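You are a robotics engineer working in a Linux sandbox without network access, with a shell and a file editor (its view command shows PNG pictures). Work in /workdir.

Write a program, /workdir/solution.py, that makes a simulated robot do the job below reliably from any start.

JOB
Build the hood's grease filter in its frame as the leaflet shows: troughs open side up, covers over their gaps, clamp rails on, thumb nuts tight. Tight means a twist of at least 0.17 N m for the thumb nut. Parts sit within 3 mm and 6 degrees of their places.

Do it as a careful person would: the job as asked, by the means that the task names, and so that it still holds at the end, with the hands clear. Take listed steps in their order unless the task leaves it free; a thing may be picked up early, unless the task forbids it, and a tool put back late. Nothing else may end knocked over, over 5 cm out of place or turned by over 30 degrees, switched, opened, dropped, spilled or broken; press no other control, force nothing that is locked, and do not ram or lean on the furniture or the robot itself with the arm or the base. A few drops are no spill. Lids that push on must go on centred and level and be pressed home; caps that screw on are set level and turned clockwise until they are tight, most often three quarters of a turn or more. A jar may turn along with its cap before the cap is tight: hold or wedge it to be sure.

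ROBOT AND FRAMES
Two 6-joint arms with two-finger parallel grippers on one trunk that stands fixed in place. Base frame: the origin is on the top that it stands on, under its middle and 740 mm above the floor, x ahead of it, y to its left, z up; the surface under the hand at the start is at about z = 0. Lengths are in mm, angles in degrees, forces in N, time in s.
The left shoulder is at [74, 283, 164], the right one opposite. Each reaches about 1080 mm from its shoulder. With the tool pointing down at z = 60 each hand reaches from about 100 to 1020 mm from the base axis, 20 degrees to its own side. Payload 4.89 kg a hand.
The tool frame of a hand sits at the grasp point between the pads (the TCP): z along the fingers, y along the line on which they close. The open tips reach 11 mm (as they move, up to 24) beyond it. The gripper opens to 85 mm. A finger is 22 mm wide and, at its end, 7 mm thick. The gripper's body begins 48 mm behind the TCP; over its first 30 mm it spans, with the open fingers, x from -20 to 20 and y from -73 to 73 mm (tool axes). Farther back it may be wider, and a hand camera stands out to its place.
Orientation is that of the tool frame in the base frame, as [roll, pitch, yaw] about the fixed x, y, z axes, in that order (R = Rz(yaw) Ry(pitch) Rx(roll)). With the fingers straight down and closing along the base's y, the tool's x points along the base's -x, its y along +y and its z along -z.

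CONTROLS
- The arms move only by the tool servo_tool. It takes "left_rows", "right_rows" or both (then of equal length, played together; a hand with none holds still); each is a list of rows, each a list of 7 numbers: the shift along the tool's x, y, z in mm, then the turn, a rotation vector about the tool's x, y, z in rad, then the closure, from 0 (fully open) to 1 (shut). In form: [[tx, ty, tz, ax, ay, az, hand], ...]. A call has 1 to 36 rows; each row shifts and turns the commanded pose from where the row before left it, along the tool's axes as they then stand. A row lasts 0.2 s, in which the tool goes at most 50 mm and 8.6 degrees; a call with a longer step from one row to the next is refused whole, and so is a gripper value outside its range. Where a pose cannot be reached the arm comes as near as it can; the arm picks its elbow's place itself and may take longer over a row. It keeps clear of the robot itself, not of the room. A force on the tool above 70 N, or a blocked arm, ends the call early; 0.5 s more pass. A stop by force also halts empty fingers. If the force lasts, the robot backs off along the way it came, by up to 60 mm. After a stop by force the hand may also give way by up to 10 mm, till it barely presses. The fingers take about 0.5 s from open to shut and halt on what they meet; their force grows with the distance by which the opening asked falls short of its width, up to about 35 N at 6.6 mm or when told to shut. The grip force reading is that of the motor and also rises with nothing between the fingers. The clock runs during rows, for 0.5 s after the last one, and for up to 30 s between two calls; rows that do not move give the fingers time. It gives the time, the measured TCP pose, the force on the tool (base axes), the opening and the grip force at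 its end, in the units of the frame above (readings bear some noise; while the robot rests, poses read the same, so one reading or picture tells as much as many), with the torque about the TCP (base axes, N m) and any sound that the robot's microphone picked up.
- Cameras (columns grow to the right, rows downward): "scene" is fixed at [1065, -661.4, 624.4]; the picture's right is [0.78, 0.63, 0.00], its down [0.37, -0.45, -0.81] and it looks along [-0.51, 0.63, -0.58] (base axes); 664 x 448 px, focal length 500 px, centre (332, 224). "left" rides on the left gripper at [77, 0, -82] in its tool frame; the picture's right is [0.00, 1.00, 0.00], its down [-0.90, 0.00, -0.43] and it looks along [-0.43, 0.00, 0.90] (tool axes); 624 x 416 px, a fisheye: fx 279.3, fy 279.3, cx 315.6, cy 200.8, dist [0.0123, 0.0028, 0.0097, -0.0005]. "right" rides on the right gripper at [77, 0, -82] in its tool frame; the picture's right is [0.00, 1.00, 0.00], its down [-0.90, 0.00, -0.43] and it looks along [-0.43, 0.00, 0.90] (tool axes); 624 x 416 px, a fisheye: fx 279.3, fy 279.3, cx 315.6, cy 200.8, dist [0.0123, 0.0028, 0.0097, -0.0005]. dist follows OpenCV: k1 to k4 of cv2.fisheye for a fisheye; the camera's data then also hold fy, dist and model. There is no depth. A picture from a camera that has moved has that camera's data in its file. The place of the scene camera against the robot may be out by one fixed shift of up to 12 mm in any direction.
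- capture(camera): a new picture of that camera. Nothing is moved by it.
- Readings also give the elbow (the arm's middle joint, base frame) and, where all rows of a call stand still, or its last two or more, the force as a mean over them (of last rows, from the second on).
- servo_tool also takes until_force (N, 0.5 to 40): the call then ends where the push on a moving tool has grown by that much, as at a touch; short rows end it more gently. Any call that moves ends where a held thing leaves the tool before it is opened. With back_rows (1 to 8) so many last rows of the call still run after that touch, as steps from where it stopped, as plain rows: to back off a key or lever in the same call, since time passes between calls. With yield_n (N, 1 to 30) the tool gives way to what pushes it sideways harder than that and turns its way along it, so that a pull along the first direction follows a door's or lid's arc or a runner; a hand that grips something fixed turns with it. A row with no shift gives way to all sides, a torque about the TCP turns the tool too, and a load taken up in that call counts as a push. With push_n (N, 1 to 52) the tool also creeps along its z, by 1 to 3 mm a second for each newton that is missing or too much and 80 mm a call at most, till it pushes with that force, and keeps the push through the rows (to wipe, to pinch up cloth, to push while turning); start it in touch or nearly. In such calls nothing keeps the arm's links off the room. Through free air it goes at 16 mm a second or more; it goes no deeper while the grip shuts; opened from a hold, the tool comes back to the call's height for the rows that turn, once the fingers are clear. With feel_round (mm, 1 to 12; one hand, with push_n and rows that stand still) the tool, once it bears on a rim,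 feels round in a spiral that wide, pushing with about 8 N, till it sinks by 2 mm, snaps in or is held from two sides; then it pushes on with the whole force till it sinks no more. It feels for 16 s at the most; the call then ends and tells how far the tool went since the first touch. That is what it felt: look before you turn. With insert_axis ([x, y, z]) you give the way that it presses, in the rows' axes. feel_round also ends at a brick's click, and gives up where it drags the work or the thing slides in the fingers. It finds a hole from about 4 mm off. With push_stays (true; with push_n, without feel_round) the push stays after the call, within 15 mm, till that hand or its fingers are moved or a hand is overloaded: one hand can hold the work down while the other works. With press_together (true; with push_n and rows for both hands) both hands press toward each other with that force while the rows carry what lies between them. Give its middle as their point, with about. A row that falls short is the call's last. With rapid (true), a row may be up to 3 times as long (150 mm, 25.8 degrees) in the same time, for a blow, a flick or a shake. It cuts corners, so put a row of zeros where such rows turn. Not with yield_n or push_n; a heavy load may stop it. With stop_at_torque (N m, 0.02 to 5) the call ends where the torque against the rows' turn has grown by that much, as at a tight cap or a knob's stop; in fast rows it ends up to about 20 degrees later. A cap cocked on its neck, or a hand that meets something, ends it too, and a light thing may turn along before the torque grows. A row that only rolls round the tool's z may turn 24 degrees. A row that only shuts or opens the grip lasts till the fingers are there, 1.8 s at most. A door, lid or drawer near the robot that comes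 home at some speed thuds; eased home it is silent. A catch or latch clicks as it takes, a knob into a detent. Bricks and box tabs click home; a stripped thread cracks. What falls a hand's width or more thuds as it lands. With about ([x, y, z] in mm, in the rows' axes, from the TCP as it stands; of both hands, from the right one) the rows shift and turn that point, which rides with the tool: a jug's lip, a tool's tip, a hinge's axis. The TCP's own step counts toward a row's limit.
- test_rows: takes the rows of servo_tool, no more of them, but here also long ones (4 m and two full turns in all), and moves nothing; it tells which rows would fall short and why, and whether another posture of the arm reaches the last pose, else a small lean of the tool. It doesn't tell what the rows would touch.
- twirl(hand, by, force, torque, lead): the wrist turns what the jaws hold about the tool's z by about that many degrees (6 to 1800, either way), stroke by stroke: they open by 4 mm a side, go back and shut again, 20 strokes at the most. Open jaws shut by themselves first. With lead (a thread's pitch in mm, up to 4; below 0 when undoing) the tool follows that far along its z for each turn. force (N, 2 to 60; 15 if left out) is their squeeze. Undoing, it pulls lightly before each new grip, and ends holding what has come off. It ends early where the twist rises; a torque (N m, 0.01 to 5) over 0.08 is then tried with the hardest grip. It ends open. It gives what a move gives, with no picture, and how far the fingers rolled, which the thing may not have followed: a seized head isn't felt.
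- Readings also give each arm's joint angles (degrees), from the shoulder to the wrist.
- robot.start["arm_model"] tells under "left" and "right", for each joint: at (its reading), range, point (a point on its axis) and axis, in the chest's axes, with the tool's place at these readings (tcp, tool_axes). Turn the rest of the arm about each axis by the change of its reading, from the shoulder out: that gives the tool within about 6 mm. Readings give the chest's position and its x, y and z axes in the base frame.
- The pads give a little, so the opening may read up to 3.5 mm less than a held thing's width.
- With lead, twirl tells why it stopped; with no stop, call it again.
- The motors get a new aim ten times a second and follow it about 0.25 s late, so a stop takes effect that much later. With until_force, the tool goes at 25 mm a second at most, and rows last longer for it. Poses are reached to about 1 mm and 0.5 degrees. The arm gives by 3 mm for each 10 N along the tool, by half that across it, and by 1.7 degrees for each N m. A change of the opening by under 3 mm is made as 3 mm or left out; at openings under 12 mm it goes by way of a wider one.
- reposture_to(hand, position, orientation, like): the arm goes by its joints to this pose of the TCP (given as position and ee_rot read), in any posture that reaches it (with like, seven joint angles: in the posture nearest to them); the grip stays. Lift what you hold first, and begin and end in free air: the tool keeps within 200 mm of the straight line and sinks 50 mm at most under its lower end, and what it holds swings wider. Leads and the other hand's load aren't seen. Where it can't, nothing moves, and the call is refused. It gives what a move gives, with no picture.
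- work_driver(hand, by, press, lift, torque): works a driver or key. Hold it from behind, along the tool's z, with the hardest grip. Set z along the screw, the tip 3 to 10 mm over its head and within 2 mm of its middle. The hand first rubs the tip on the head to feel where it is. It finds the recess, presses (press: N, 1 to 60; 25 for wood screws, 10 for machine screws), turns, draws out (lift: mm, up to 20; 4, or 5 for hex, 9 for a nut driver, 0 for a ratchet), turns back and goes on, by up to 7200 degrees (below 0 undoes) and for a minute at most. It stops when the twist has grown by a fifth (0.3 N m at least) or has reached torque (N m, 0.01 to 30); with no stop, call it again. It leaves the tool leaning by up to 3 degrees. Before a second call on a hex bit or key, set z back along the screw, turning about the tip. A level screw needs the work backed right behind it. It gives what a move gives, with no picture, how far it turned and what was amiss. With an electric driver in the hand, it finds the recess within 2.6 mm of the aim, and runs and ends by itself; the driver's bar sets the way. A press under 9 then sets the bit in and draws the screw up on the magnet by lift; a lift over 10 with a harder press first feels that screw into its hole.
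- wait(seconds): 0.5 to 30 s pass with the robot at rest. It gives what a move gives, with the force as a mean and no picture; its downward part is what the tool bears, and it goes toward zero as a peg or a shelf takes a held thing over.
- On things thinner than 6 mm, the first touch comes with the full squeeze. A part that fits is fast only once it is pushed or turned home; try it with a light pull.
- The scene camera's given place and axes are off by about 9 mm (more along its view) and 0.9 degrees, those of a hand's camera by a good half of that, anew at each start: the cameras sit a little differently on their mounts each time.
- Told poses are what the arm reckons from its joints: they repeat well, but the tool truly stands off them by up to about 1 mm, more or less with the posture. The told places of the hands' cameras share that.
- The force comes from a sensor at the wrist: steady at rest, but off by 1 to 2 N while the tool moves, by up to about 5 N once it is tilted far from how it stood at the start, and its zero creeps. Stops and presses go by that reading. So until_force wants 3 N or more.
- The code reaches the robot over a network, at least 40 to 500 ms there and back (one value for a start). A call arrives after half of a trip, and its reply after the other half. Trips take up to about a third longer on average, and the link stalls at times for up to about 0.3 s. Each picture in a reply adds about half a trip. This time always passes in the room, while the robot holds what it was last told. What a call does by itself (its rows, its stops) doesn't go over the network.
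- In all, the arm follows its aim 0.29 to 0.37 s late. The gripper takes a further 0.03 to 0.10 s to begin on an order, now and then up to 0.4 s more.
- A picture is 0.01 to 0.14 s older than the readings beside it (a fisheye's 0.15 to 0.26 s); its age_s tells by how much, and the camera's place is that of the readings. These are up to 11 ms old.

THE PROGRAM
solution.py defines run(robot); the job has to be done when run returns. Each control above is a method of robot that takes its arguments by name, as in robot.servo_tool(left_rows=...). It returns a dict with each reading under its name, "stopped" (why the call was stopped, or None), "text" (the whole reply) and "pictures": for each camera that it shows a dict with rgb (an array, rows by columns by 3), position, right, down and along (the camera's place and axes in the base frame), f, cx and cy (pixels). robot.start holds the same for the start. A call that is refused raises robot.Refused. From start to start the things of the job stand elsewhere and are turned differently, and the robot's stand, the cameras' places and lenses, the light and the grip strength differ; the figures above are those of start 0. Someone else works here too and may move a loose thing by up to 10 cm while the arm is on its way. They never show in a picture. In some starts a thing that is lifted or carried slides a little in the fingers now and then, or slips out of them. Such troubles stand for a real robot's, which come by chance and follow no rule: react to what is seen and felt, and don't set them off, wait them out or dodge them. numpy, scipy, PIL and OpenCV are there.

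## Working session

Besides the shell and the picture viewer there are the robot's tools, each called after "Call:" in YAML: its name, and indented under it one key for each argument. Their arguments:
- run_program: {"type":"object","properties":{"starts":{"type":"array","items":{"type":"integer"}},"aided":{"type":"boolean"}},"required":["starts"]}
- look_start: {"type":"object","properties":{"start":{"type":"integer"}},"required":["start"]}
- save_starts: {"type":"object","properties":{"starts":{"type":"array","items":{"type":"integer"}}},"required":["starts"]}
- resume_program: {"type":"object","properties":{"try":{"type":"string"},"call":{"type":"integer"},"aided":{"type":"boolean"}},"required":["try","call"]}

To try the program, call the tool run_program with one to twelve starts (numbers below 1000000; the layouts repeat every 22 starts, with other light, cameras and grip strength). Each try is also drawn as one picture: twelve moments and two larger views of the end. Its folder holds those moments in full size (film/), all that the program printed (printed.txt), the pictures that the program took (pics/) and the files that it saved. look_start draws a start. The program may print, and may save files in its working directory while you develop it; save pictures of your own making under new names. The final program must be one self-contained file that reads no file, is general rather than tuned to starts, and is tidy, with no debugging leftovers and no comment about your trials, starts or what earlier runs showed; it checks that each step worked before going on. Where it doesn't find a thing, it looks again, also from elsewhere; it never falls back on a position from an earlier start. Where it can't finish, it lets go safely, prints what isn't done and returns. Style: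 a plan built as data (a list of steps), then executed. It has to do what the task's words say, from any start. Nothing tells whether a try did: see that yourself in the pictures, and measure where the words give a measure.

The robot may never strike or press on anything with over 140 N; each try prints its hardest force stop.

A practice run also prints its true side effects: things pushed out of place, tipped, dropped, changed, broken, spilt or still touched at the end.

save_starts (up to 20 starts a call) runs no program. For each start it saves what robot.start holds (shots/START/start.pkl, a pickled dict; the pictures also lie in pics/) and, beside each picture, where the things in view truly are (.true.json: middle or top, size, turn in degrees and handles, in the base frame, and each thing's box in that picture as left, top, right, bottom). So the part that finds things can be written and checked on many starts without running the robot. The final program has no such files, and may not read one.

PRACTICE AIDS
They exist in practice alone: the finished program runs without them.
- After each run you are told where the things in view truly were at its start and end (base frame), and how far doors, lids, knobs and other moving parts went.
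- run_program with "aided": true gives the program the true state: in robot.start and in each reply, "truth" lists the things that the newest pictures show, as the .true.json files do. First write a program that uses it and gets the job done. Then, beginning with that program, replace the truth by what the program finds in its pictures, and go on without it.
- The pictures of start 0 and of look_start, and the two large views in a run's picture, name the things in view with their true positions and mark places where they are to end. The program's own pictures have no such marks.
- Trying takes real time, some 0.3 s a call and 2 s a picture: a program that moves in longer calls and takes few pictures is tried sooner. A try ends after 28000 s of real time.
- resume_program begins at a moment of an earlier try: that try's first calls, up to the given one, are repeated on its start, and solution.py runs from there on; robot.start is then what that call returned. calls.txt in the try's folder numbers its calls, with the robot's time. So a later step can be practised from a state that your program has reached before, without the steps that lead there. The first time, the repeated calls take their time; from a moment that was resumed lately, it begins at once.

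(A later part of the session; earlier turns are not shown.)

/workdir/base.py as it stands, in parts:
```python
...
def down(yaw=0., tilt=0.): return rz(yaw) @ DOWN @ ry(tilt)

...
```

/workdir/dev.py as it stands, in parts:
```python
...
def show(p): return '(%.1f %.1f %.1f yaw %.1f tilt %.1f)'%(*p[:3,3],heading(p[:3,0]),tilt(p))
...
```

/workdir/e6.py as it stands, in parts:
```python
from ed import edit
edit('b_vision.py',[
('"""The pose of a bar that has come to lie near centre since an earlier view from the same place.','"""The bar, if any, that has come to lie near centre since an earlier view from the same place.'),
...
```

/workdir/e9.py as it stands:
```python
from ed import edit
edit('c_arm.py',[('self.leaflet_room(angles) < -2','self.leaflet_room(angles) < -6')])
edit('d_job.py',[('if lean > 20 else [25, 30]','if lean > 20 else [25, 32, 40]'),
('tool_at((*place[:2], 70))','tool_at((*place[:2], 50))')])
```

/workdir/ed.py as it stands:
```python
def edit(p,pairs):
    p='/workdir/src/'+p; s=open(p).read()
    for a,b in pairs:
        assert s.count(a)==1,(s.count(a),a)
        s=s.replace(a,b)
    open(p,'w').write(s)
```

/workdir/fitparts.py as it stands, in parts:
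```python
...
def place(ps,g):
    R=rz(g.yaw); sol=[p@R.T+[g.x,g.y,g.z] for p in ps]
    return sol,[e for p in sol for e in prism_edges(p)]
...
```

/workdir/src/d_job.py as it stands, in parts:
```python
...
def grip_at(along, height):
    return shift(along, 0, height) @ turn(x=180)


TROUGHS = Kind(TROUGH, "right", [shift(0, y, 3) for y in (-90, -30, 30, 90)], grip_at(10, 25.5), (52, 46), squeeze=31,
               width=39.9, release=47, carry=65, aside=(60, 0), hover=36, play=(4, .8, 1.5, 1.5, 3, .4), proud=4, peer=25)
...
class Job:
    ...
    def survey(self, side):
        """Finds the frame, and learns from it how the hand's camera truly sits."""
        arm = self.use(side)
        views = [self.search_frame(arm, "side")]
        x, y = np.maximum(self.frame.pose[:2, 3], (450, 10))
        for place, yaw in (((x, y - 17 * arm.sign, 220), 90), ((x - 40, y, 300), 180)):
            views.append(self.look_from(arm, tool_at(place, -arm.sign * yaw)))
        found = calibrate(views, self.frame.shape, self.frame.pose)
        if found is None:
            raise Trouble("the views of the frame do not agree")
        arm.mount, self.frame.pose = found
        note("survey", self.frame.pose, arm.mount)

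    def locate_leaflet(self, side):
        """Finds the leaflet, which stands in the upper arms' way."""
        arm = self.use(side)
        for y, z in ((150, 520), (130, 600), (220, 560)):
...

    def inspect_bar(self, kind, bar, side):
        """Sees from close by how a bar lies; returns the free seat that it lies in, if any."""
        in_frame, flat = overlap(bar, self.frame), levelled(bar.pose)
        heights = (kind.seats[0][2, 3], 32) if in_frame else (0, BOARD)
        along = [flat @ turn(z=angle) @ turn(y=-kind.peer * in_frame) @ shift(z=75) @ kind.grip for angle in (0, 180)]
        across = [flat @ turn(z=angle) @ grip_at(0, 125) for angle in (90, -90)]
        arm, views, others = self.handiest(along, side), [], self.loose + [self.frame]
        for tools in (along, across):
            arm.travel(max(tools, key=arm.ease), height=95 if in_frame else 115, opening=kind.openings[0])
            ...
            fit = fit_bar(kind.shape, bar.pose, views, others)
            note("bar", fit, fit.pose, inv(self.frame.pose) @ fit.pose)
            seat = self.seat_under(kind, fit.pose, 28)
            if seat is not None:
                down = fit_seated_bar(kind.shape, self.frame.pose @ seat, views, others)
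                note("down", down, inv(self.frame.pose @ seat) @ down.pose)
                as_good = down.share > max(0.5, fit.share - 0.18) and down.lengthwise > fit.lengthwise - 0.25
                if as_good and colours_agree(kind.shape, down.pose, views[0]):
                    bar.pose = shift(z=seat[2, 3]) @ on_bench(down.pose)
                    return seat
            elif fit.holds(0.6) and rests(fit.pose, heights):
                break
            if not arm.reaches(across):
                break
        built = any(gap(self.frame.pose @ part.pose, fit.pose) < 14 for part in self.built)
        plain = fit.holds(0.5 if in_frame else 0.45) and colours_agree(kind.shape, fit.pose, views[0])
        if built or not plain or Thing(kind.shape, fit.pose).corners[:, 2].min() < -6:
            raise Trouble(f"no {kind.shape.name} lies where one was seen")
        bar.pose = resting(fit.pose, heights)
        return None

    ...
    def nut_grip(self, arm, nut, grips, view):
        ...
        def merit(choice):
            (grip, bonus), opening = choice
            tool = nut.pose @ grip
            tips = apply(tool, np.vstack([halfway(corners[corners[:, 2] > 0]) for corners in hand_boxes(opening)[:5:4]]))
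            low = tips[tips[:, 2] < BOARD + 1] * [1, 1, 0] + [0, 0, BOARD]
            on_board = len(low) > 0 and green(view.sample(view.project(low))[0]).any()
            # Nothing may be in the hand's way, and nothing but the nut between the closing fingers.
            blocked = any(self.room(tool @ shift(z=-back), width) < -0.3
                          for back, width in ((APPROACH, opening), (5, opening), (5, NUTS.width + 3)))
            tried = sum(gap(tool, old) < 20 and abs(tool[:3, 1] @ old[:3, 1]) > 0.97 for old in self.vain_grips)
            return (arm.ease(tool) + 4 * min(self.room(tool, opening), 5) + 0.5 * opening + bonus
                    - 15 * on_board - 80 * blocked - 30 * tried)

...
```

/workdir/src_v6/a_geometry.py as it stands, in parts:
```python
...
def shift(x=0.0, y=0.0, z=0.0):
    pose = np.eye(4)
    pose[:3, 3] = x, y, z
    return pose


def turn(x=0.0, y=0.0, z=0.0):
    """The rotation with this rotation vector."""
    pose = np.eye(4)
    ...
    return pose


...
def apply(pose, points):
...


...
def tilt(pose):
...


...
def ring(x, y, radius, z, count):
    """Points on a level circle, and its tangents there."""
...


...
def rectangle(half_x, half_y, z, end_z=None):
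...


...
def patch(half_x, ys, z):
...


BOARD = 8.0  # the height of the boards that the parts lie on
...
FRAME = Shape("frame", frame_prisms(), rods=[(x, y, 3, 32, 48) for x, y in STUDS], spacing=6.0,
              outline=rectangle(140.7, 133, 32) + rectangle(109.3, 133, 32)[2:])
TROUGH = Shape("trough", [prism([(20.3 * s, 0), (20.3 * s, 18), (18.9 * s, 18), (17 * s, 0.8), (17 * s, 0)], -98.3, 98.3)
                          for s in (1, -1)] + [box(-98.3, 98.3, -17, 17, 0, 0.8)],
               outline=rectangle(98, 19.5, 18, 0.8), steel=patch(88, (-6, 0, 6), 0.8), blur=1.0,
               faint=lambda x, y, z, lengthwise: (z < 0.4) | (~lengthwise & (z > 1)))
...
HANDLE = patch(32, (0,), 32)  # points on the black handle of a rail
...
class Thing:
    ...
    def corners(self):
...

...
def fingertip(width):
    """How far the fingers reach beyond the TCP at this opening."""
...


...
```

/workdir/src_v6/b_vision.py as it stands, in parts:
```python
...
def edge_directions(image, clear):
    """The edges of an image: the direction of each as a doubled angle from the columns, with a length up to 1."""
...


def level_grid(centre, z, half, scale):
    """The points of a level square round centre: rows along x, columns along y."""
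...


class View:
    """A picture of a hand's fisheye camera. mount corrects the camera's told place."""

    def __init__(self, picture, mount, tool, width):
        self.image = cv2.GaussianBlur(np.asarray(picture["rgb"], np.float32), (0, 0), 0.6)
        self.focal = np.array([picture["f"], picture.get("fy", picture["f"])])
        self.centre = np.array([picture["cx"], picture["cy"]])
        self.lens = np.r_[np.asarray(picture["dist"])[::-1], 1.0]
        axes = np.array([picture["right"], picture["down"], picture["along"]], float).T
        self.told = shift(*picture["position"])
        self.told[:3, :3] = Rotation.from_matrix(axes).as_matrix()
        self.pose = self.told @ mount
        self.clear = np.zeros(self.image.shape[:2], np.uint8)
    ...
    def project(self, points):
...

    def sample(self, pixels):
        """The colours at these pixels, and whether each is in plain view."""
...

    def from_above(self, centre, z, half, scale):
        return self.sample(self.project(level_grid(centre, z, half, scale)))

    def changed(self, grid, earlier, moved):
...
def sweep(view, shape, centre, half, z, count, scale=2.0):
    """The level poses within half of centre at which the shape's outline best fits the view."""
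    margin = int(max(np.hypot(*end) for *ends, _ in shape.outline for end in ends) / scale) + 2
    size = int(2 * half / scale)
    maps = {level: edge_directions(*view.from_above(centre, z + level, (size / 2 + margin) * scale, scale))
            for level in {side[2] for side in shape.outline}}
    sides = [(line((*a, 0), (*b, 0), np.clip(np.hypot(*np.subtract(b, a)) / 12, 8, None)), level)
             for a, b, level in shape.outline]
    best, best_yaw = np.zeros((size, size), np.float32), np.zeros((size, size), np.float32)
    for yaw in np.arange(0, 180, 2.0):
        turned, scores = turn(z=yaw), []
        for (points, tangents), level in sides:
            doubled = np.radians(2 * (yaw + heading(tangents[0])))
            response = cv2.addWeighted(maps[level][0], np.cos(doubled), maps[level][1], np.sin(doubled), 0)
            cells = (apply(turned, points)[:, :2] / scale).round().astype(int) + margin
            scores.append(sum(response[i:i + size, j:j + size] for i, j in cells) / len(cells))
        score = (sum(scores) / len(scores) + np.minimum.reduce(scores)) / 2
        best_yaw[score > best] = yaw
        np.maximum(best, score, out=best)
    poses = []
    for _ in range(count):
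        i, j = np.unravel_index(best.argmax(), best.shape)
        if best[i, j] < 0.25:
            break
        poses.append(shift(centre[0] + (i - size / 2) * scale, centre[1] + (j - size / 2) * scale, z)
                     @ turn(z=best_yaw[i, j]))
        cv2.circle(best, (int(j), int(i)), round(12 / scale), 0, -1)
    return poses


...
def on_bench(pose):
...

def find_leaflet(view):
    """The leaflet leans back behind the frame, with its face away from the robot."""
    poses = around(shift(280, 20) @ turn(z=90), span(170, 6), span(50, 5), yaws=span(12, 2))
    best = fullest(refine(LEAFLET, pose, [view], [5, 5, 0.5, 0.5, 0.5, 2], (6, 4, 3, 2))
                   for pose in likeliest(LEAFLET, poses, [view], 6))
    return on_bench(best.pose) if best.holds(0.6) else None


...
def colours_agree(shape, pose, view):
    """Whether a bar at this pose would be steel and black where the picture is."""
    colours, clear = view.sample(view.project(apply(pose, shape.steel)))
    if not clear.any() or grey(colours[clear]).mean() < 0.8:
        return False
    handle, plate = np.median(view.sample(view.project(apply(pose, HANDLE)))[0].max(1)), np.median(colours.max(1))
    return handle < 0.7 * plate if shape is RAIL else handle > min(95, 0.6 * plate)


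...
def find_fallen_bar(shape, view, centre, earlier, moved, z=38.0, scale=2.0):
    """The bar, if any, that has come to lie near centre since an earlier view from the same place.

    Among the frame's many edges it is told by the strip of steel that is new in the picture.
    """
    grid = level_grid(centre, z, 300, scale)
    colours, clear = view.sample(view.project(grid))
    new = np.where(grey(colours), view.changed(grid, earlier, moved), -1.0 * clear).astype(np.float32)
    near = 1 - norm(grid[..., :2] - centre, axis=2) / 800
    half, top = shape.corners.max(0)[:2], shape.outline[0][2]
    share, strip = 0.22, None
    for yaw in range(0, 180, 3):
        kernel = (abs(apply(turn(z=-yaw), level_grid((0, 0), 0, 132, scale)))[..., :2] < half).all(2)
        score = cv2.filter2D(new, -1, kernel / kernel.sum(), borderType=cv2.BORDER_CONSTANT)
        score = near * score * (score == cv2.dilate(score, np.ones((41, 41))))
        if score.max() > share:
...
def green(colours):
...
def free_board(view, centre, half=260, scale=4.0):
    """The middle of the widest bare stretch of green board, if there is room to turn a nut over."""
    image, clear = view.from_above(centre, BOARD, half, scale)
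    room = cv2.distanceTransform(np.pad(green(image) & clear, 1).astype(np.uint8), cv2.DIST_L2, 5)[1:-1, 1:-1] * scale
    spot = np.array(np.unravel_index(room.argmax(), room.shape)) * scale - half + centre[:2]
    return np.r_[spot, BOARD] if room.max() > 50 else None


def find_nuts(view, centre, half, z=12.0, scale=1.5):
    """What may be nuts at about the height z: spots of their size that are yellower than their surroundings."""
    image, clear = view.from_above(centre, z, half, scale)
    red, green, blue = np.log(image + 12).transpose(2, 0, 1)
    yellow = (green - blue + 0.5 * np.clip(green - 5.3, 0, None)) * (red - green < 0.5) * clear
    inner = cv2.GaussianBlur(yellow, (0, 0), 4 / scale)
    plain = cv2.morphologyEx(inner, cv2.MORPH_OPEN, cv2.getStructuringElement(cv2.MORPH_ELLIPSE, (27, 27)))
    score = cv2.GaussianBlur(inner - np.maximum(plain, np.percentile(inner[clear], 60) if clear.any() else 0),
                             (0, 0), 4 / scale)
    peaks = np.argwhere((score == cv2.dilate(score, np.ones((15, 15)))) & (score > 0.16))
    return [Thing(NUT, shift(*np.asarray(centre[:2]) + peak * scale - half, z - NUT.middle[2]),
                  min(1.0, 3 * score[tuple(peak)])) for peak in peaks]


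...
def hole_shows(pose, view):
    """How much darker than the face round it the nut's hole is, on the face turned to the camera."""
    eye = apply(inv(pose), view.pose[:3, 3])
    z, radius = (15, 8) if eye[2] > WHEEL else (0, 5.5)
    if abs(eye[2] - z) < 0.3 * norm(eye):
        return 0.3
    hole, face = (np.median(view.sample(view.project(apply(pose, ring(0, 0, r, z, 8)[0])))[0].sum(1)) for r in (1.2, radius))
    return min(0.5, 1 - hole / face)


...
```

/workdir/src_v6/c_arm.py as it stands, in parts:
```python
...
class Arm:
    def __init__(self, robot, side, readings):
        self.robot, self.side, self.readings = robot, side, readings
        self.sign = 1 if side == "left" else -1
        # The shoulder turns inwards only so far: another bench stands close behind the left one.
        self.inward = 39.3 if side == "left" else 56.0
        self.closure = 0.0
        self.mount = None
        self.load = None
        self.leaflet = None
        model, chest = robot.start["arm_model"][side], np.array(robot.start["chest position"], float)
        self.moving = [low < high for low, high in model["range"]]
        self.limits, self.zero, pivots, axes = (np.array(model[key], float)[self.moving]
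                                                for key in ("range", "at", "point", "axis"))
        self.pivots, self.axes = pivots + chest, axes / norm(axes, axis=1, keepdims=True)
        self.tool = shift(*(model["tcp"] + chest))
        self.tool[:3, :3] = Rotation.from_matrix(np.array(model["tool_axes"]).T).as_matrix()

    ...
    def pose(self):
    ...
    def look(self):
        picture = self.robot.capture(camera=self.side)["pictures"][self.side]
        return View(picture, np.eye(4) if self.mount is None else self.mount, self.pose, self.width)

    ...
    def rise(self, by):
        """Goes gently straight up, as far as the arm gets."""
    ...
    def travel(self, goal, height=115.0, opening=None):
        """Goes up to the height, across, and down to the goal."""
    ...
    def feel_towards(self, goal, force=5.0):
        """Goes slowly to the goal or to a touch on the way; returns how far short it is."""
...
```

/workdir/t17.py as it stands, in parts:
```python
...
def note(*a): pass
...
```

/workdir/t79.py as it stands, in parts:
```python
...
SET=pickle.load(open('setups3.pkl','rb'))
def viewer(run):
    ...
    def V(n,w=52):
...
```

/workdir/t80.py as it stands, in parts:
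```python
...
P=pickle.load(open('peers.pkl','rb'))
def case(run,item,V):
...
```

```bash
cd /workdir; cp -r src src_v7; cat > t83.py <<'E'
from t80 import *
PTS=np.array([[x,y,32] for x in (-135,-128,-121,-114,114,121,128,135) for y in np.r_[-80:81:8]])
def gains(views,F):
    c=np.vstack([c[cl] for c,cl in (v.sample(v.project(apply(F,PTS))) for v in views)])
    top=c.max(1); dull=c[top<=max(245,np.percentile(top,5))]
    tint=np.median((dull+8)/(dull[:,1:2]+8),axis=0)
    return tint.max()/tint,len(dull),np.median(dull.max(1))
def rgrb(c):
    l=np.log(c+8); return l[...,0]-l[...,1],l[...,0]-l[...,2]
def one(run):
    cv2.setNumThreads(1); V,_,D=viewer(run); F,M,S=SET[run]; G={}
    for side in S: G[side]=gains([V(n,85) for n in S[side][0]],S[side][1])
    rows=[]
    for item in P[run]:
        v,fr,seat=case(run,item,V); g=G[D[item[0]][1]][0]
        c,cl=v.sample(v.project(apply(seat,TROUGH.steel))); c=c[cl]
        w,cl=v.sample(v.project(apply(fr.pose,np.array([[x,y,0] for x in range(-60,61,20) for y in (-150,150)])))); w=w[cl]
        row=[]
        for k in (np.ones(3),g):
            a,b=rgrb(np.minimum(c*k,255)); wa,wb=rgrb(np.minimum(w*k,255))
            row+=[np.percentile(a,20),np.percentile(b,80),np.median(wb) if len(w) else np.nan]
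        rows.append(row)
    return run,G,np.array(rows)
if __name__=='__main__':
    R_=Pool(2).map(one,[r for r in P if P[r]]); pickle.dump({r:g for r,g,_ in R_},open('gains.pkl','wb'))
    for run,G,rows in R_:
        print(run[5:],' '.join('%s %s n%d l%.0f'%(s[0],g[0].round(2),g[1],g[2]) for s,g in G.items()),'| raw rg %.2f rb %.2f wood %.2f | bal rg %.2f rb %.2f wood %.2f'%(rows[:,0].min(),rows[:,1].max(),np.nanmedian(rows[:,2]),rows[:,3].min(),rows[:,4].max(),np.nanmedian(rows[:,5])))
E
python3 t83.py
```

```text
013_start115 l [1.02 1.   1.  ] n408 l236 r [1.04 1.   1.  ] n275 l202 | raw rg -0.04 rb 0.00 wood 0.12 | bal rg -0.01 rb 0.00 wood 0.16
013_start118 l [1.   1.   1.02] n427 l236 r [1.   1.01 1.01] n185 l214 | raw rg -0.00 rb 0.02 wood 0.18 | bal rg -0.01 rb 0.01 wood 0.17
013_start121 l [1.   1.02 1.04] n358 l230 r [1.   1.   1.02] n275 l205 | raw rg -0.01 rb 0.03 wood 0.20 | bal rg -0.01 rb 0.01 wood 0.18
013_start122 l [1.07 1.02 1.  ] n136 l226 r [1.02 1.   1.  ] n305 l222 | raw rg -0.03 rb 0.02 wood 0.15 | bal rg -0.02 rb 0.04 wood 0.17
013_start125 l [1.   1.04 1.08] n34 l239 r [1.03 1.01 1.  ] n212 l229 | raw rg -0.02 rb -0.00 wood 0.13 | bal rg -0.01 rb 0.00 wood 0.16
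013_start131 l [1.02 1.01 1.  ] n390 l230 r [1.07 1.04 1.  ] n153 l232 | raw rg -0.04 rb 0.00 wood 0.08 | bal rg -0.01 rb 0.03 wood 0.15
015_start1100 l [1.   1.   1.03] n143 l201 r [1.   1.01 1.03] n161 l207 | raw rg -0.00 rb 0.03 wood 0.24 | bal rg -0.00 rb -0.00 wood 0.21
015_start1103 l [1.   1.05 1.08] n275 l217 r [1.   1.05 1.12] n413 l197 | raw rg 0.00 rb 0.11 wood 0.28 | bal rg -0.01 rb 0.00 wood 0.17
015_start1105 l [1.02 1.01 1.  ] n152 l222 r [1.   1.01 1.02] n204 l227 | raw rg -0.00 rb 0.02 wood 0.23 | bal rg -0.01 rb 0.00 wood 0.22
015_start1106 l [1.16 1.04 1.  ] n80 l230 r [1.05 1.   1.  ] n375 l218 | raw rg -0.06 rb 0.00 wood 0.13 | bal rg -0.02 rb 0.00 wood 0.17
015_start1109 l [1.03 1.01 1.  ] n52 l227 r [1.   1.01 1.01] n121 l235 | raw rg -0.00 rb 0.01 wood 0.22 | bal rg -0.00 rb -0.00 wood 0.20
015_start1110 l [1.   1.02 1.06] n137 l218 r [1.   1.01 1.06] n233 l184 | raw rg -0.00 rb 0.06 wood 0.26 | bal rg -0.00 rb 0.01 wood 0.21
015_start1111 l [1.   1.05 1.08] n201 l237 r [1.   1.03 1.06] n158 l231 | raw rg -0.00 rb 0.07 wood 0.29 | bal rg -0.01 rb 0.01 wood 0.23
015_start1112 l [1.   1.02 1.03] n194 l221 r [1.06 1.02 1.  ] n491 l230 | raw rg -0.04 rb -0.05 wood 0.17 | bal rg -0.01 rb 0.00 wood 0.22
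015_start1114 l [1.   1.01 1.  ] n152 l230 r [1.05 1.02 1.  ] n63 l238 | raw rg -0.00 rb 0.00 wood 0.14 | bal rg 0.00 rb 0.01 wood 0.18
015_start1116 l [1.   1.02 1.06] n288 l213 r [1.   1.04 1.09] n467 l184 | raw rg 0.02 rb 0.10 wood 0.29 | bal rg -0.02 rb 0.02 wood 0.22
015_start1118 l [1.07 1.03 1.  ] n374 l231 r [1.06 1.02 1.  ] n177 l202 | raw rg -0.04 rb 0.00 wood 0.14 | bal rg -0.01 rb 0.00 wood 0.19
015_start1119 l [1.02 1.   1.01] n129 l231 r [1.03 1.   1.01] n198 l238 | raw rg -0.03 rb 0.00 wood 0.17 | bal rg -0.00 rb 0.00 wood 0.19
017_start1101 l [1.   1.02 1.06] n165 l212 r [1.01 1.   1.03] n291 l195 | raw rg -0.03 rb 0.03 wood 0.23 | bal rg -0.02 rb 0.01 wood 0.21
017_start1102 l [1.04 1.01 1.  ] n249 l223 r [1.   1.01 1.03] n299 l205 | raw rg -0.00 rb 0.03 wood 0.24 | bal rg -0.01 rb 0.00 wood 0.21
017_start1104 l [1.13 1.07 1.  ] n180 l211 r [1.13 1.06 1.  ] n191 l220 | raw rg -0.07 rb -0.00 wood 0.09 | bal rg -0.01 rb 0.03 wood 0.20
017_start1107 l [1.01 1.01 1.  ] n491 l229 r [1.09 1.05 1.  ] n24 l248 | raw rg -0.03 rb 0.00 wood 0.12 | bal rg 0.00 rb 0.00 wood 0.19
017_start1108 l [1.   1.02 1.  ] n75 l229 r [1.   1.02 1.03] n76 l230 | raw rg -0.00 rb 0.04 wood 0.23 | bal rg -0.01 rb 0.01 wood 0.20
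017_start1113 l [1.05 1.02 1.  ] n107 l229 r [1.06 1.04 1.  ] n171 l226 | raw rg -0.02 rb 0.00 wood 0.14 | bal rg -0.00 rb 0.00 wood 0.20
017_start1115 l [1.   1.07 1.14] n84 l232 r [1.05 1.02 1.  ] n172 l226 | raw rg -0.03 rb 0.00 wood 0.15 | bal rg -0.01 rb 0.00 wood 0.19
017_start1117 l [1.   1.02 1.06] n78 l236 r [1.01 1.   1.02] n160 l223 | raw rg -0.01 rb 0.01 wood 0.22 | bal rg -0.00 rb 0.01 wood 0.22
017_start1120 l [1.   1.05 1.05] n203 l209 r [1.07 1.04 1.  ] n422 l225 | raw rg -0.04 rb -0.05 wood 0.13 | bal rg -0.01 rb 0.00 wood 0.19
017_start1121 l [1.05 1.03 1.  ] n109 l229 r [1.01 1.01 1.  ] n198 l210 | raw rg -0.01 rb 0.01 wood 0.18 | bal rg -0.01 rb 0.01 wood 0.19
017_start1125 l [1.   1.01 1.03] n253 l215 r [1.02 1.   1.02] n421 l199 | raw rg -0.03 rb 0.00 wood 0.13 | bal rg -0.01 rb 0.00 wood 0.13
017_start1141 l [1.14 1.05 1.  ] n62 l232 r [1.09 1.03 1.  ] n205 l229 | raw rg -0.07 rb 0.00 wood 0.10 | bal rg -0.01 rb 0.02 wood 0.18
021_start2201 l [1.   1.02 1.01] n487 l236 r [1.07 1.03 1.  ] n133 l235 | raw rg -0.04 rb 0.00 wood 0.13 | bal rg -0.00 rb 0.00 wood 0.19
021_start2202 l [1.   1.04 1.1 ] n149 l220 r [1.   1.01 1.  ] n370 l217 | raw rg -0.00 rb -0.00 wood 0.20 | bal rg -0.01 rb 0.00 wood 0.20
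021_start2204 l [1. 1. 1.] n252 l204 r [1.01 1.01 1.  ] n445 l211 | raw rg -0.00 rb 0.01 wood 0.21 | bal rg -0.01 rb 0.01 wood 0.21
021_start2207 l [1.04 1.01 1.  ] n467 l234 r [1.   1.   1.01] n245 l208 | raw rg -0.00 rb 0.02 wood 0.22 | bal rg -0.00 rb 0.01 wood 0.21
021_start2209 l [1.02 1.   1.  ] n330 l227 r [1.01 1.   1.03] n186 l215 | raw rg -0.00 rb 0.03 wood 0.22 | bal rg 0.00 rb 0.00 wood 0.20
021_start2211 l [1.01 1.01 1.  ] n343 l229 r [1.   1.01 1.04] n210 l230 | raw rg -0.00 rb 0.04 wood 0.23 | bal rg -0.00 rb 0.01 wood 0.20
021_start2213 l [1.   1.01 1.02] n238 l239 r [1.   1.   1.03] n481 l194 | raw rg -0.01 rb 0.06 wood 0.27 | bal rg -0.01 rb 0.03 wood 0.24
021_start2214 l [1. 1. 1.] n89 l228 r [1.   1.02 1.02] n158 l227 | raw rg -0.00 rb 0.02 wood 0.21 | bal rg -0.01 rb -0.00 wood 0.19
021_start2216 l [1.   1.03 1.04] n298 l217 r [1.   1.04 1.08] n355 l222 | raw rg -0.00 rb 0.08 wood 0.26 | bal rg -0.00 rb 0.00 wood 0.19
021_start2217 l [1.   1.01 1.01] n484 l242 r [1.   1.01 1.02] n363 l230 | raw rg -0.00 rb 0.02 wood 0.24 | bal rg -0.01 rb 0.00 wood 0.22
021_start2220 l [1.   1.02 1.04] n286 l242 r [1.   1.01 1.02] n281 l217 | raw rg -0.00 rb 0.02 wood 0.23 | bal rg -0.00 rb -0.00 wood 0.21
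021_start2221 l [1.   1.01 1.02] n82 l225 r [1.02 1.01 1.  ] n185 l199 | raw rg -0.02 rb 0.00 wood 0.18 | bal rg -0.01 rb 0.00 wood 0.20
027_start3300 l [1.08 1.03 1.  ] n245 l231 r [1.01 1.   1.02] n147 l234 | raw rg -0.01 rb 0.03 wood 0.20 | bal rg -0.00 rb 0.03 wood 0.19
027_start3303 l [1.11 1.02 1.  ] n267 l219 r [1.05 1.02 1.  ] n361 l209 | raw rg -0.04 rb 0.00 wood 0.12 | bal rg -0.01 rb 0.00 wood 0.17
027_start3305 l [1.   1.02 1.07] n230 l223 r [1.   1.03 1.1 ] n460 l225 | raw rg 0.01 rb 0.12 wood 0.35 | bal rg -0.02 rb 0.03 wood 0.27
027_start3306 l [1.03 1.02 1.  ] n284 l229 r [1.   1.   1.04] n420 l205 | raw rg -0.01 rb 0.03 wood 0.21 | bal rg -0.01 rb -0.00 wood 0.18
027_start3307 l [1.01 1.   1.01] n284 l219 r [1.03 1.02 1.  ] n193 l229 | raw rg -0.02 rb 0.00 wood 0.16 | bal rg -0.00 rb 0.03 wood 0.19
027_start3308 l [1.09 1.03 1.  ] n159 l200 r [1.01 1.   1.  ] n402 l202 | raw rg -0.02 rb 0.02 wood 0.21 | bal rg -0.01 rb 0.02 wood 0.21
027_start3310 l [1.01 1.   1.02] n84 l229 r [1.   1.01 1.04] n359 l217 | raw rg 0.01 rb 0.05 wood 0.26 | bal rg 0.00 rb 0.01 wood 0.21
027_start3312 l [1.   1.02 1.04] n287 l227 r [1.04 1.01 1.  ] n232 l207 | raw rg -0.03 rb 0.00 wood 0.14 | bal rg -0.00 rb 0.00 wood 0.18
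027_start3315 l [1.   1.04 1.05] n195 l225 r [1.   1.03 1.06] n38 l238 | raw rg -0.00 rb 0.05 wood 0.27 | bal rg -0.00 rb 0.00 wood 0.21
027_start3316 l [1.   1.   1.03] n231 l231 r [1.01 1.   1.03] n371 l210 | raw rg -0.03 rb 0.02 wood 0.20 | bal rg -0.02 rb 0.00 wood 0.19
027_start3318 l [1.   1.02 1.06] n152 l207 r [1.   1.01 1.06] n494 l210 | raw rg -0.00 rb 0.08 wood 0.26 | bal rg -0.01 rb 0.03 wood 0.21
027_start3319 l [1.13 1.04 1.  ] n42 l228 r [1.   1.01 1.02] n150 l205 | raw rg -0.00 rb 0.05 wood 0.21 | bal rg -0.00 rb 0.03 wood 0.19
028_start4401 l [1.02 1.   1.01] n270 l211 r [1.01 1.01 1.  ] n429 l194 | raw rg -0.01 rb 0.00 wood 0.22 | bal rg -0.00 rb 0.00 wood 0.22
028_start4402 l [1.   1.02 1.04] n113 l230 r [1.01 1.   1.  ] n262 l216 | raw rg -0.02 rb 0.00 wood 0.19 | bal rg -0.01 rb 0.00 wood 0.20
028_start4404 l [1.13 1.04 1.  ] n26 l239 r [1.13 1.05 1.  ] n88 l237 | raw rg -0.09 rb -0.04 wood 0.09 | bal rg -0.01 rb 0.03 wood 0.21
028_start4405 l [1.06 1.04 1.  ] n175 l228 r [1.05 1.05 1.  ] n139 l227 | raw rg -0.01 rb 0.00 wood 0.16 | bal rg -0.01 rb 0.00 wood 0.20
028_start4408 l [1.05 1.02 1.  ] n76 l231 r [1.03 1.01 1.  ] n338 l221 | raw rg -0.03 rb -0.00 wood 0.17 | bal rg -0.01 rb 0.01 wood 0.19
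028_start4409 l [1.   1.   1.02] n28 l240 r [1.   1.15 1.32] n76 l238 | raw rg 0.07 rb 0.28 wood 0.62 | bal rg -0.00 rb 0.02 wood 0.36
028_start4411 l [1.   1.01 1.01] n213 l227 r [1.   1.03 1.04] n208 l202 | raw rg -0.00 rb 0.03 wood 0.26 | bal rg -0.01 rb -0.00 wood 0.22
028_start4413 l [1.   1.03 1.04] n494 l223 r [1.   1.   1.03] n471 l234 | raw rg -0.01 rb 0.03 wood 0.22 | bal rg -0.01 rb 0.00 wood 0.20
028_start4414 l [1.   1.   1.03] n159 l225 r [1.03 1.01 1.  ] n169 l206 | raw rg -0.02 rb 0.00 wood 0.16 | bal rg -0.00 rb 0.01 wood 0.19
028_start4417 l [1.   1.01 1.01] n442 l226 r [1.04 1.   1.02] n143 l228 | raw rg -0.04 rb -0.02 wood 0.20 | bal rg -0.00 rb -0.00 wood 0.22
028_start4420 l [1.   1.02 1.03] n265 l232 r [1.06 1.02 1.  ] n83 l237 | raw rg -0.04 rb 0.00 wood 0.13 | bal rg -0.00 rb 0.00 wood 0.18
028_start4421 l [1.02 1.02 1.  ] n83 l228 r [1.07 1.04 1.  ] n151 l225 | raw rg -0.03 rb 0.00 wood 0.13 | bal rg -0.01 rb 0.00 wood 0.19
```

```bash
cd /workdir; grep -n "sample(\|from_above\|View(" src/*.py; python3 - <<'E'
from ed import edit
edit('a_geometry.py',[
('''              outline=rectangle(140.7, 133, 32) + rectangle(109.3, 133, 32)[2:])''',
 '''              outline=rectangle(140.7, 133, 32) + rectangle(109.3, 133, 32)[2:],
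              steel=patch(80, (-135, -128, -121, -114, 114, 121, 128, 135), 32)[:, [1, 0, 2]])''')])
edit('b_vision.py',[
('''    """A picture of a hand's fisheye camera. mount corrects the camera's told place."""

    def __init__(self, picture, mount, tool, width):
''','''    """A picture of a hand's fisheye camera. mount corrects the camera's told place, gains its colour cast."""

    def __init__(self, picture, mount, tool, width, gains=1.0):
        self.gains = gains
'''),
('''    def from_above(self, centre, z, half, scale):
        return self.sample(self.project(level_grid(centre, z, half, scale)))
''','''    def colours(self, points):
        """The colours at these points without the cast, and whether each is in plain view."""
        colours, clear = self.sample(self.project(points))
        return np.minimum(colours * self.gains, 255), clear
'''),
('''    maps = {level: edge_directions(*view.from_above(centre, z + level, (size / 2 + margin) * scale, scale))
            for level in {side[2] for side in shape.outline}}
''','''    grids = {level: level_grid(centre, z + level, (size / 2 + margin) * scale, scale) for _, _, level in shape.outline}
    maps = {level: edge_directions(*view.sample(view.project(grid))) for level, grid in grids.items()}
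'''),
('''def find_leaflet(view):''','''def white_balance(views, frame):
    """The gains for red, green and blue that make the frame's steel grey; overexposed spots tell nothing."""
    steel = np.vstack([colours[clear] for colours, clear in (view.colours(apply(frame, FRAME.steel)) for view in views)])
    steel = steel[steel.max(1) <= max(245, np.percentile(steel.max(1), 5))] + 8
    cast = np.median(steel / steel[:, 1:2], axis=0)
    return cast.max() / cast


def find_leaflet(view):'''),
('''    colours, clear = view.sample(view.project(apply(pose, shape.steel)))''','''    colours, clear = view.colours(apply(pose, shape.steel))'''),
('''np.median(view.sample(view.project(apply(pose, HANDLE)))[0].max(1))''','''np.median(view.colours(apply(pose, HANDLE))[0].max(1))'''),
('''    colours, clear = view.sample(view.project(grid))
    new =''','''    colours, clear = view.colours(grid)
    new ='''),
('''    image, clear = view.from_above(centre, BOARD, half, scale)''','''    image, clear = view.colours(level_grid(centre, BOARD, half, scale))'''),
('''    image, clear = view.from_above(centre, z, half, scale)''','''    image, clear = view.colours(level_grid(centre, z, half, scale))'''),
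('''np.median(view.sample(view.project(apply(pose, ring(0, 0, r, z, 8)[0])))[0].sum(1)) for r in (1.2, radius))''',
 '''np.median(view.colours(apply(pose, ring(0, 0, r, z, 8)[0]))[0].sum(1)) for r in (1.2, radius))'''),
])
edit('c_arm.py',[
('''        self.mount = None
''','''        self.mount, self.gains = np.eye(4), np.ones(3, np.float32)
'''),
('''        return View(picture, np.eye(4) if self.mount is None else self.mount, self.pose, self.width)''',
 '''        return View(picture, self.mount, self.pose, self.width, self.gains)'''),
])
edit('d_job.py',[
('''        """Finds the frame, and learns from it how the hand's camera truly sits."""''','''        """Finds the frame, and learns from it how the hand's camera truly sits and how it renders colours."""'''),
('''        arm.mount, self.frame.pose = found
        note("survey", self.frame.pose, arm.mount)
''','''        arm.mount, self.frame.pose = found
        for view in views:
            view.pose = view.told @ arm.mount
        arm.gains = white_balance(views, self.frame.pose)
        note("survey", self.frame.pose, arm.mount, arm.gains)
'''),
('''green(view.sample(view.project(low))[0]).any()''','''green(view.colours(low)[0]).any()'''),
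])
E
grep -n "mount" src/*.py x_*.py mk.sh | head -30; cat mk.sh; python3 chk.py; cat x_catch.py
```

```text
src/b_vision.py:57:    def sample(self, pixels):
src/b_vision.py:64:    def from_above(self, centre, z, half, scale):
src/b_vision.py:65:        return self.sample(self.project(level_grid(centre, z, half, scale)))
src/b_vision.py:69:        now, differs = self.sample(self.project(grid))
src/b_vision.py:72:            then, clear = earlier.sample(earlier.project(points))
src/b_vision.py:81:        keep = self.sample(self.pixels(apply(local, points)))[1]
src/b_vision.py:98:        colours, clear = self.sample(grid)
src/b_vision.py:205:    maps = {level: edge_directions(*view.from_above(centre, z + level, (size / 2 + margin) * scale, scale))
src/b_vision.py:293:    colours, clear = view.sample(view.project(apply(pose, shape.steel)))
src/b_vision.py:296:    handle, plate = np.median(view.sample(view.project(apply(pose, HANDLE)))[0].max(1)), np.median(colours.max(1))
src/b_vision.py:325:    colours, clear = view.sample(view.project(grid))
src/b_vision.py:388:    image, clear = view.from_above(centre, BOARD, half, scale)
src/b_vision.py:396:    image, clear = view.from_above(centre, z, half, scale)
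src/b_vision.py:427:    hole, face = (np.median(view.sample(view.project(apply(pose, ring(0, 0, r, z, 8)[0])))[0].sum(1)) for r in (1.2, radius))
src/c_arm.py:76:        return View(picture, np.eye(4) if self.mount is None else self.mount, self.pose, self.width)
src/d_job.py:484:            on_board = len(low) > 0 and green(view.sample(view.project(low))[0]).any()
src/b_vision.py:21:    """A picture of a hand's fisheye camera. mount corrects the camera's told place, gains its colour cast."""
src/b_vision.py:23:    def __init__(self, picture, mount, tool, width, gains=1.0):
src/b_vision.py:32:        self.pose = self.told @ mount
src/b_vision.py:259:    """Fits the camera's mount and the frame's place on the table to views from several sides."""
src/b_vision.py:264:        mount, pose = poses(change)
src/b_vision.py:265:        return [inv(view.told @ mount) @ pose for view in views]
src/c_arm.py:32:        self.mount, self.gains = np.eye(4), np.ones(3, np.float32)
src/c_arm.py:76:        return View(picture, self.mount, self.pose, self.width, self.gains)
src/d_job.py:128:        arm.mount, self.frame.pose = found
src/d_job.py:130:            view.pose = view.told @ arm.mount
src/d_job.py:132:        note("survey", self.frame.pose, arm.mount, arm.gains)
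#!/bin/bash
# mk.sh [extra.py ...] : development build
cd /workdir; cat src/[a-z]_*.py src/dev_tail.txt "$@" > solution.py; python3 -m py_compile solution.py && wc -l solution.py
undefined {}
attrs set()
unused ['run']
long []
_set_in = Job.set_in
_DONE = set()
def _catch(self, arm, kind, seat, rest):
    global RETRIES
    if kind is TROUGHS and len(self.built) == 1 and not _DONE:
        _DONE.add(1); keep = RETRIES
        d = 2.6 if int(self.frame.pose[1, 3] // 10) % 2 else -2.6
        RETRIES = [(d, 0)]; note("INJECT", d)
        try: _set_in(self, arm, kind, seat, rest)
        except Trouble as t:
            if "does not go" not in str(t): raise
            arm.feel_towards(shift(z=-13) @ arm.pose)
        finally: RETRIES = keep
    else: _set_in(self, arm, kind, seat, rest)
Job.set_in = _catch
```

```bash
cd /workdir; python3 - <<'E'
from ed import edit
edit('d_job.py',[
('''    def inspect_bar(self, kind, bar, side):''','''    def feel_trough(self, arm, pose, apart=140.0):
        """Touches the floor of a trough in its seat near both ends; returns the pose that this tells."""
        pairs = [[pose @ shift(x) @ turn(z=angle) @ grip_at(0, fingertip(0)) for x in (-apart / 2, apart / 2)]
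                 for angle in (0, 180)]
        heights = []
        for tool in max(pairs, key=lambda pair: min(map(arm.ease, pair))):
            arm.travel(shift(z=16) @ tool, height=75, opening=0)
            arm.feel_towards(shift(z=-4) @ tool, force=4)
            heights.append(arm.pose[2, 3])
            arm.rise(45)
        slope = (heights[0] - heights[1]) / apart
        note("feel", heights, np.degrees(slope))
        return pose @ shift(z=abs(slope) * TROUGH.corners[:, 0].max()) @ turn(y=np.degrees(slope))

    def inspect_bar(self, kind, bar, side):'''),
('''                    bar.pose = shift(z=seat[2, 3]) @ on_bench(down.pose)
                    return seat
''','''                    bar.pose = shift(z=seat[2, 3]) @ on_bench(down.pose)
                    # A trough's end that does not show may have stayed on the ledge behind the seat.
                    felt = self.feel_trough(arm, bar.pose) if kind is TROUGHS and down.crosswise < 0.75 else bar.pose
                    if tilt(felt) < 1.1:
                        return seat
                    bar.pose = felt
                    return None
'''),
])
E
python3 chk.py; cat src/dev_tail.txt; (time python3 t68.py 028) 2>&1 | tail -20
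```

```text
undefined {}
attrs set()
unused ['run']
long []


# ---- development only
import os, pickle, time, json
_LOG = open("log.txt", "w")
_STATE = {"n": 0, "pic": 0, "clock": 0}
def _fmt(x):
    if isinstance(x, Fit): return "fit[%.2f %.2f %.2f]" % (x.lengthwise, x.crosswise, x.share)
    if isinstance(x, Thing): return "%s%s%.2f" % (x.shape.name[:5], _fmt(x.pose), x.sure)
    if isinstance(x, np.ndarray) and x.shape == (4, 4):
        return "(%.1f %.1f %.1f y%.1f r%.1f p%.1f)" % (*x[:3, 3], *Rotation.from_matrix(x[:3, :3]).as_euler("ZYX", degrees=True)[[0, 2, 1]])
    if isinstance(x, np.ndarray): return str(np.round(x, 2).tolist())
    if isinstance(x, float): return "%.2f" % x
    return str(x)
def note(*a):
    print("c%d p%d t%.0f" % (_STATE["n"], _STATE["pic"], _STATE["clock"]), *map(_fmt, a), file=_LOG, flush=True)
    if a[0] == "DONE":
        print("  real %.0f" % (time.time() - _T0), file=_LOG, flush=True)
        j = _STATE["job"]
        pickle.dump(dict(step=a[1], mounts={k: v.mount for k, v in j.arms.items()}, closure={k: v.closure for k, v in j.arms.items()}, frame=j.frame.pose, leaflet=j.leaflet and j.leaflet.pose,
                         built=[(t.shape.name, t.pose) for t in j.built], loose=[(t.shape.name, t.pose, t.sure) for t in j.loose]), open("state_%d.pkl" % _STATE["n"], "wb"))
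RESUME = None
CAP, REAL_CAP, _T0 = 1550, 12600, time.time()
class _Cap(BaseException): pass
def _guard(action):
    def act(job, subject):
        try: action(job, subject)
        except (Trouble, job.robot.Refused): raise
        except Exception as e:
            import traceback; note("CRASH", traceback.format_exc()); raise Trouble("crash")
    return act
def _restore(j):
    global PLAN
    st = pickle.load(open(RESUME, "rb")); K = {k.shape.name: k for k in j.free}
    _STATE["n"] = int(RESUME.split("_")[-1][:-4])
    j.frame = Thing(FRAME, st["frame"])
    if st["leaflet"] is not None: j.leaflet = Thing(LEAFLET, st["leaflet"])
    for k, a in j.arms.items(): a.mount, a.closure, a.leaflet = st["mounts"][k], st["closure"][k], st["leaflet"]
    for n, p in st["built"]: j.build_in(K[n], j.seat_under(K[n], j.frame.pose @ p, 10), p)
    j.loose = [Thing(K[n].shape, p, s) for n, p, s in st["loose"]]
    PLAN = PLAN[[s.name for s in PLAN].index(st["step"]) + 1:]
def curve(arm):
    pass
class _Robot:
    def __init__(s, r):
        s.r, s.start, s.Refused = r, dict(r.start), r.Refused
        if RESUME and "arm_model" not in s.start: s.start["arm_model"] = pickle.load(open(os.path.dirname(RESUME) + "/model.pkl", "rb"))
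        pickle.dump(s.start["arm_model"], open("model.pkl", "wb"))
    def __getattr__(s, name):
        def call(**k):
            out = getattr(s.r, name)(**k)
            _STATE["n"] += 1; _STATE["clock"] = out.get("clock", _STATE["clock"])
            if _STATE["clock"] > CAP or time.time() - _T0 > REAL_CAP: raise _Cap()
            if out.get("stopped") and "torque grew" not in out["stopped"] and "push" not in out["stopped"][:90]: note("  stop:", out["stopped"][:200])
            for l in out.get("text", "").split("\n"):
                if "sound" in l or "hear" in l or "thud" in l or "crack" in l: note("  text:", l[:200])
            if name == "capture":
                _STATE["pic"] += 1
                _STATE["last"] = out
            return out
        return call
_look = Arm.look
def _devlook(self):
    v = _look(self)
    out = _STATE["last"]; p = dict(out["pictures"][self.side]); rgb = p.pop("rgb")
    job = _STATE["job"]
    pickle.dump(dict(pic=p, png=cv2.imencode(".png", np.asarray(rgb))[1], side=self.side, mount=self.mount, tool=self.pose, width=self.width, truth=out.get("truth"),
                     load=self.load and (self.load.shape.name, self.load.pose), frame=job.frame and job.frame.pose,
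                     built=[(t.shape.name, t.pose) for t in job.built], loose=[(t.shape.name, t.pose) for t in job.loose]), open("v%03d.pkl" % _STATE["pic"], "wb"))
    return v
Arm.look = _devlook
_init = Job.__init__
def _devinit(self, robot):
    _init(self, robot); _STATE["job"] = self
    if RESUME: _restore(self)
Job.__init__ = _devinit
_run = run
def run(robot):
    cv2.setNumThreads(1)
    t = time.time()
    PLAN[:] = [Step(s.name, _guard(s.action), s.subject) for s in PLAN]
    try: _run(_Robot(robot))
    except _Cap: note("CAP")
    finally: note("END real %.0f cpu %.0f" % (time.time() - t, time.process_time()))
4401 (289.1 -15.7 0.0 yaw 81.5 tilt 0.0) 50:0/0 91:0/-0 118:0/-0 172:0/-0 245:0/0 348:0/-0 481:0/-0 658:1/-0 778:0/0 916:0/-0 1049:0/0 [-0. -0.]
4402 (302.5 -38.0 0.0 yaw 95.6 tilt 0.0) 48:1/0 88:1/0 131:1/1 184:0/0 263:0/0 329:1/0 459:0/-0 638:14/3 790:16/4 931:16/4 1041:15/4 [15. -2.]
4404 (276.4 -33.9 0.0 yaw 84.2 tilt 0.0) 49:2/-1 89:6/-4 136:1/-0 196:1/-0 275:3/-0 420:3/-0 ? 766:3/1 895:22/3 1053:20/4 1179:21/4 [21.  4.]
4405 (288.7 78.8 0.0 yaw 94.5 tilt 0.0) 51:8/-2 89:8/-2 128:8/-2 179:8/-2 250:31/-8 348:36/-9 484:38/-10 673:38/-10 790:38/-10 927:38/-10 1059:38/-10 [37. 10.]
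4408 (276.5 121.9 0.0 yaw 89.0 tilt 0.0) 48:1/-0 97:1/-0 143:1/-0 201:25/-4 282:29/-5 440:42/-8 605:42/-8 751:41/-8 881:42/-8 1089:42/-8 1225:41/-8 [41. -1.]
4409 (282.5 -11.4 0.0 yaw 91.0 tilt 0.0) 30:0/-0 59:0/0 80:0/0 129:1/0 163:0/0 203:0/-0 254:0/-0 333:0/-0 390:0/-0 484:0/0 578:0/0 [ 0. -0.]
4411 (315.9 53.8 0.0 yaw 85.7 tilt 0.0) 50:1/-0 92:0/-0 119:0/-0 172:0/0 244:0/-0 337:0/0 472:0/-0 648:0/0 759:0/-0 891:0/0 1022:0/0 [-0. -0.]
4413 (304.6 -3.9 0.0 yaw 94.5 tilt 0.0) 51:0/0 87:0/-0 128:0/-0 182:0/0 256:0/-0 352:0/-0 489:0/-0 672:1/-0 787:0/0 921:0/-0 1068:0/-0 [ 0. -0.]
4414 (278.3 -22.9 0.0 yaw 92.0 tilt 0.0) 63:0/0 98:1/-0 159:0/-0 248:0/0 348:0/0 535:0/0 707:1/-0 876:9/1 1081:12/1 1268:11/2 1527:12/1 [8. 9.]
4417 (272.8 -12.3 0.0 yaw 88.2 tilt 0.0) 46:1/0 82:1/-0 119:1/-1 173:1/-1 243:3/1 377:0/-1 529:1/-1 688:0/-0 804:9/2 940:14/3 1050:13/3 [13.  3.]
4420 (280.1 31.5 0.0 yaw 99.2 tilt 0.0) ? ? 137:1/0 ? 290:11/-0 403:0/-0 556:13/-3 764:13/-4 895:13/-3 1047:13/-3 1202:13/-3 [12. -5.]
4421 (275.4 -60.4 0.0 yaw 87.8 tilt 0.0) 51:724/135 91:21/4 139:25/5 197:28/6 292:28/6 406:28/6 561:28/6 770:29/6 901:28/6 1054:37/10 1170:37/10 [ 35. -13.]

real	1m3.394s
user	1m21.589s
sys	0m6.817s
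```

```bash
cd /workdir; cat > t84.py <<'E'
from t79 import *
def one(run):
    cv2.setNumThreads(1); V,F,D=viewer(run); out=[]
    for n,l in D.items():
        if l[2][2,3]>500:
            t=time.time(); p=find_leaflet(V(n,85)); out.append((n,l[1],p,time.time()-t))
    return run,out
if __name__=='__main__':
    for run,out in Pool(2).map(one,sorted(glob.glob('runs/02[78]_*'))):
        ps=[o[2] for o in out if o[2] is not None]
        d=apply(ps[-1],[0,85,0])-apply(ps[0],[0,85,0])
        print(run[5:],' '.join('%d%s %s %.0fs'%(n,s[0],None if p is None else show(p),t) for n,s,p,t in out),d[:2].round())
E
python3 t84.py; cat x_leaf.py | head -40
```

```text
027_start3300 11l (277.7 58.5 0.0 yaw 83.7 tilt 0.0) 1s 282r (281.2 57.2 0.0 yaw 81.6 tilt 0.0) 1s [4. 2.]
027_start3303 11l (275.5 68.4 0.0 yaw 91.2 tilt 0.0) 1s 306r (304.2 63.0 0.0 yaw 84.3 tilt 0.0) 1s [29.  5.]
027_start3305 11l (286.9 75.7 0.0 yaw 95.4 tilt 0.0) 1s 352r (316.8 75.5 0.0 yaw 86.2 tilt 0.0) 1s [30. 13.]
027_start3306 11l (271.1 45.0 0.0 yaw 90.5 tilt 0.0) 1s 312r (284.6 31.9 0.0 yaw 87.2 tilt 0.0) 1s [14. -8.]
027_start3307 11l (271.3 72.8 0.0 yaw 90.4 tilt 0.0) 1s 300r (288.6 69.2 0.0 yaw 84.0 tilt 0.0) 1s [18.  6.]
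027_start3308 14l (272.7 115.6 0.0 yaw 88.6 tilt 0.0) 1s 285r (308.2 104.2 0.0 yaw 80.6 tilt 0.0) 1s [37.  0.]
027_start3310 11l (283.7 -15.3 0.0 yaw 91.8 tilt 0.0) 1s 365r (282.2 -17.4 0.0 yaw 90.6 tilt 0.0) 1s [-2. -0.]
027_start3312 11l (281.9 85.1 0.0 yaw 92.8 tilt 0.0) 1s 303r (304.4 84.2 0.0 yaw 85.7 tilt 0.0) 1s [23.  9.]
027_start3315 11l (281.7 27.7 0.0 yaw 85.2 tilt 0.0) 1s 300r (285.6 17.9 0.0 yaw 83.4 tilt 0.0) 1s [ 4. -7.]
027_start3316 11l (268.7 -15.2 0.0 yaw 93.0 tilt 0.0) 1s 302r (269.4 -15.4 0.0 yaw 91.2 tilt 0.0) 1s [1. 3.]
027_start3318 11l (255.2 -17.9 0.0 yaw 91.2 tilt 0.0) 1s 316r (283.0 -9.6 0.0 yaw 97.1 tilt 0.0) 1s [28. -0.]
027_start3319 13l (273.3 44.6 0.0 yaw 89.6 tilt 0.0) 1s 306r (287.9 38.5 0.0 yaw 85.3 tilt 0.0) 1s [15.  0.]
028_start4401 11l (287.9 -16.2 0.0 yaw 83.3 tilt 0.0) 1s 309r (288.1 -16.6 0.0 yaw 82.2 tilt 0.0) 1s [0. 1.]
028_start4402 11l (297.4 -43.0 0.0 yaw 95.1 tilt 0.0) 1s 316r (296.7 -43.6 0.0 yaw 93.8 tilt 0.0) 1s [-1.  1.]
028_start4404 14l (275.4 -26.3 0.0 yaw 84.0 tilt 0.0) 1s 308r (279.6 -24.3 0.0 yaw 84.0 tilt 0.0) 1s [4. 2.]
028_start4405 11l (286.1 76.8 0.0 yaw 95.3 tilt 0.0) 1s 278r (314.3 73.9 0.0 yaw 85.8 tilt 0.0) 1s [28. 11.]
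028_start4408 11l (273.2 115.7 0.0 yaw 89.1 tilt 0.0) 1s 278r (307.8 103.9 0.0 yaw 80.8 tilt 0.0) 1s [36.  1.]
028_start4409 11l (283.1 -8.8 0.0 yaw 91.4 tilt 0.0) 1s [0. 0.]
028_start4411 11l (306.0 52.5 0.0 yaw 86.1 tilt 0.0) 1s 285r (306.7 51.4 0.0 yaw 84.7 tilt 0.0) 1s [1. 1.]
028_start4413 11l (299.2 -1.1 0.0 yaw 93.9 tilt 0.0) 1s 302r (300.2 -0.4 0.0 yaw 92.6 tilt 0.0) 1s [1. 3.]
028_start4414 12l (279.2 -21.0 0.0 yaw 92.5 tilt 0.0) 1s 300r (280.0 -21.2 0.0 yaw 90.9 tilt 0.0) 1s [1. 2.]
028_start4417 11l (276.4 -17.3 0.0 yaw 89.7 tilt 0.0) 1s 368r (275.8 -18.6 0.0 yaw 88.5 tilt 0.0) 1s [-1.  0.]
028_start4420 11l (285.4 32.8 0.0 yaw 100.0 tilt 0.0) 1s 332r (299.6 22.9 0.0 yaw 96.1 tilt 0.0) 1s [13. -4.]
028_start4421 11l (272.5 -64.0 0.0 yaw 87.7 tilt 0.0) 1s 302r (294.2 -61.5 0.0 yaw 92.3 tilt 0.0) 1s [22. -4.]

def run(robot):
    job = Job(robot)
    arm = job.use("right")
    site = tool_at((314, -82, 111), 172)
    def tell(tag):
        out = robot.capture(camera="right")
        lf = [t for t in out["truth"] if t["name"] == "leaflet"]
        print(tag, [(t["centre"], t["yaw"], t.get("tilt")) for t in lf], flush=True)
        return lf
    arm.travel(site, height=300)
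    nuts = [t["centre"] for t in robot.start["truth"] if t["name"] == "thumb nut"]
    x, y, _ = max(nuts, key=lambda c: c[1])
    tell("start")
    arm.leaflet = shift(*((268, -14) if x < 660 else (283, -9))) @ turn(z=92)
    for z in (105, 47, 28):
        arm.travel(tool_at((x, y, z), 60), height=300)
        print("room", arm.leaflet_room(arm.angles))
        arm.travel(site, height=300); tell("z%d" % z)
    arm.travel(tool_at((x, y, 53), 60), height=300)
    arm.travel(site, height=111); tell("low")
    arm.travel(tool_at((720, y + 30, 40), 60), height=300)
    arm.travel(site, height=111); tell("far")
    job.park(arm)
```

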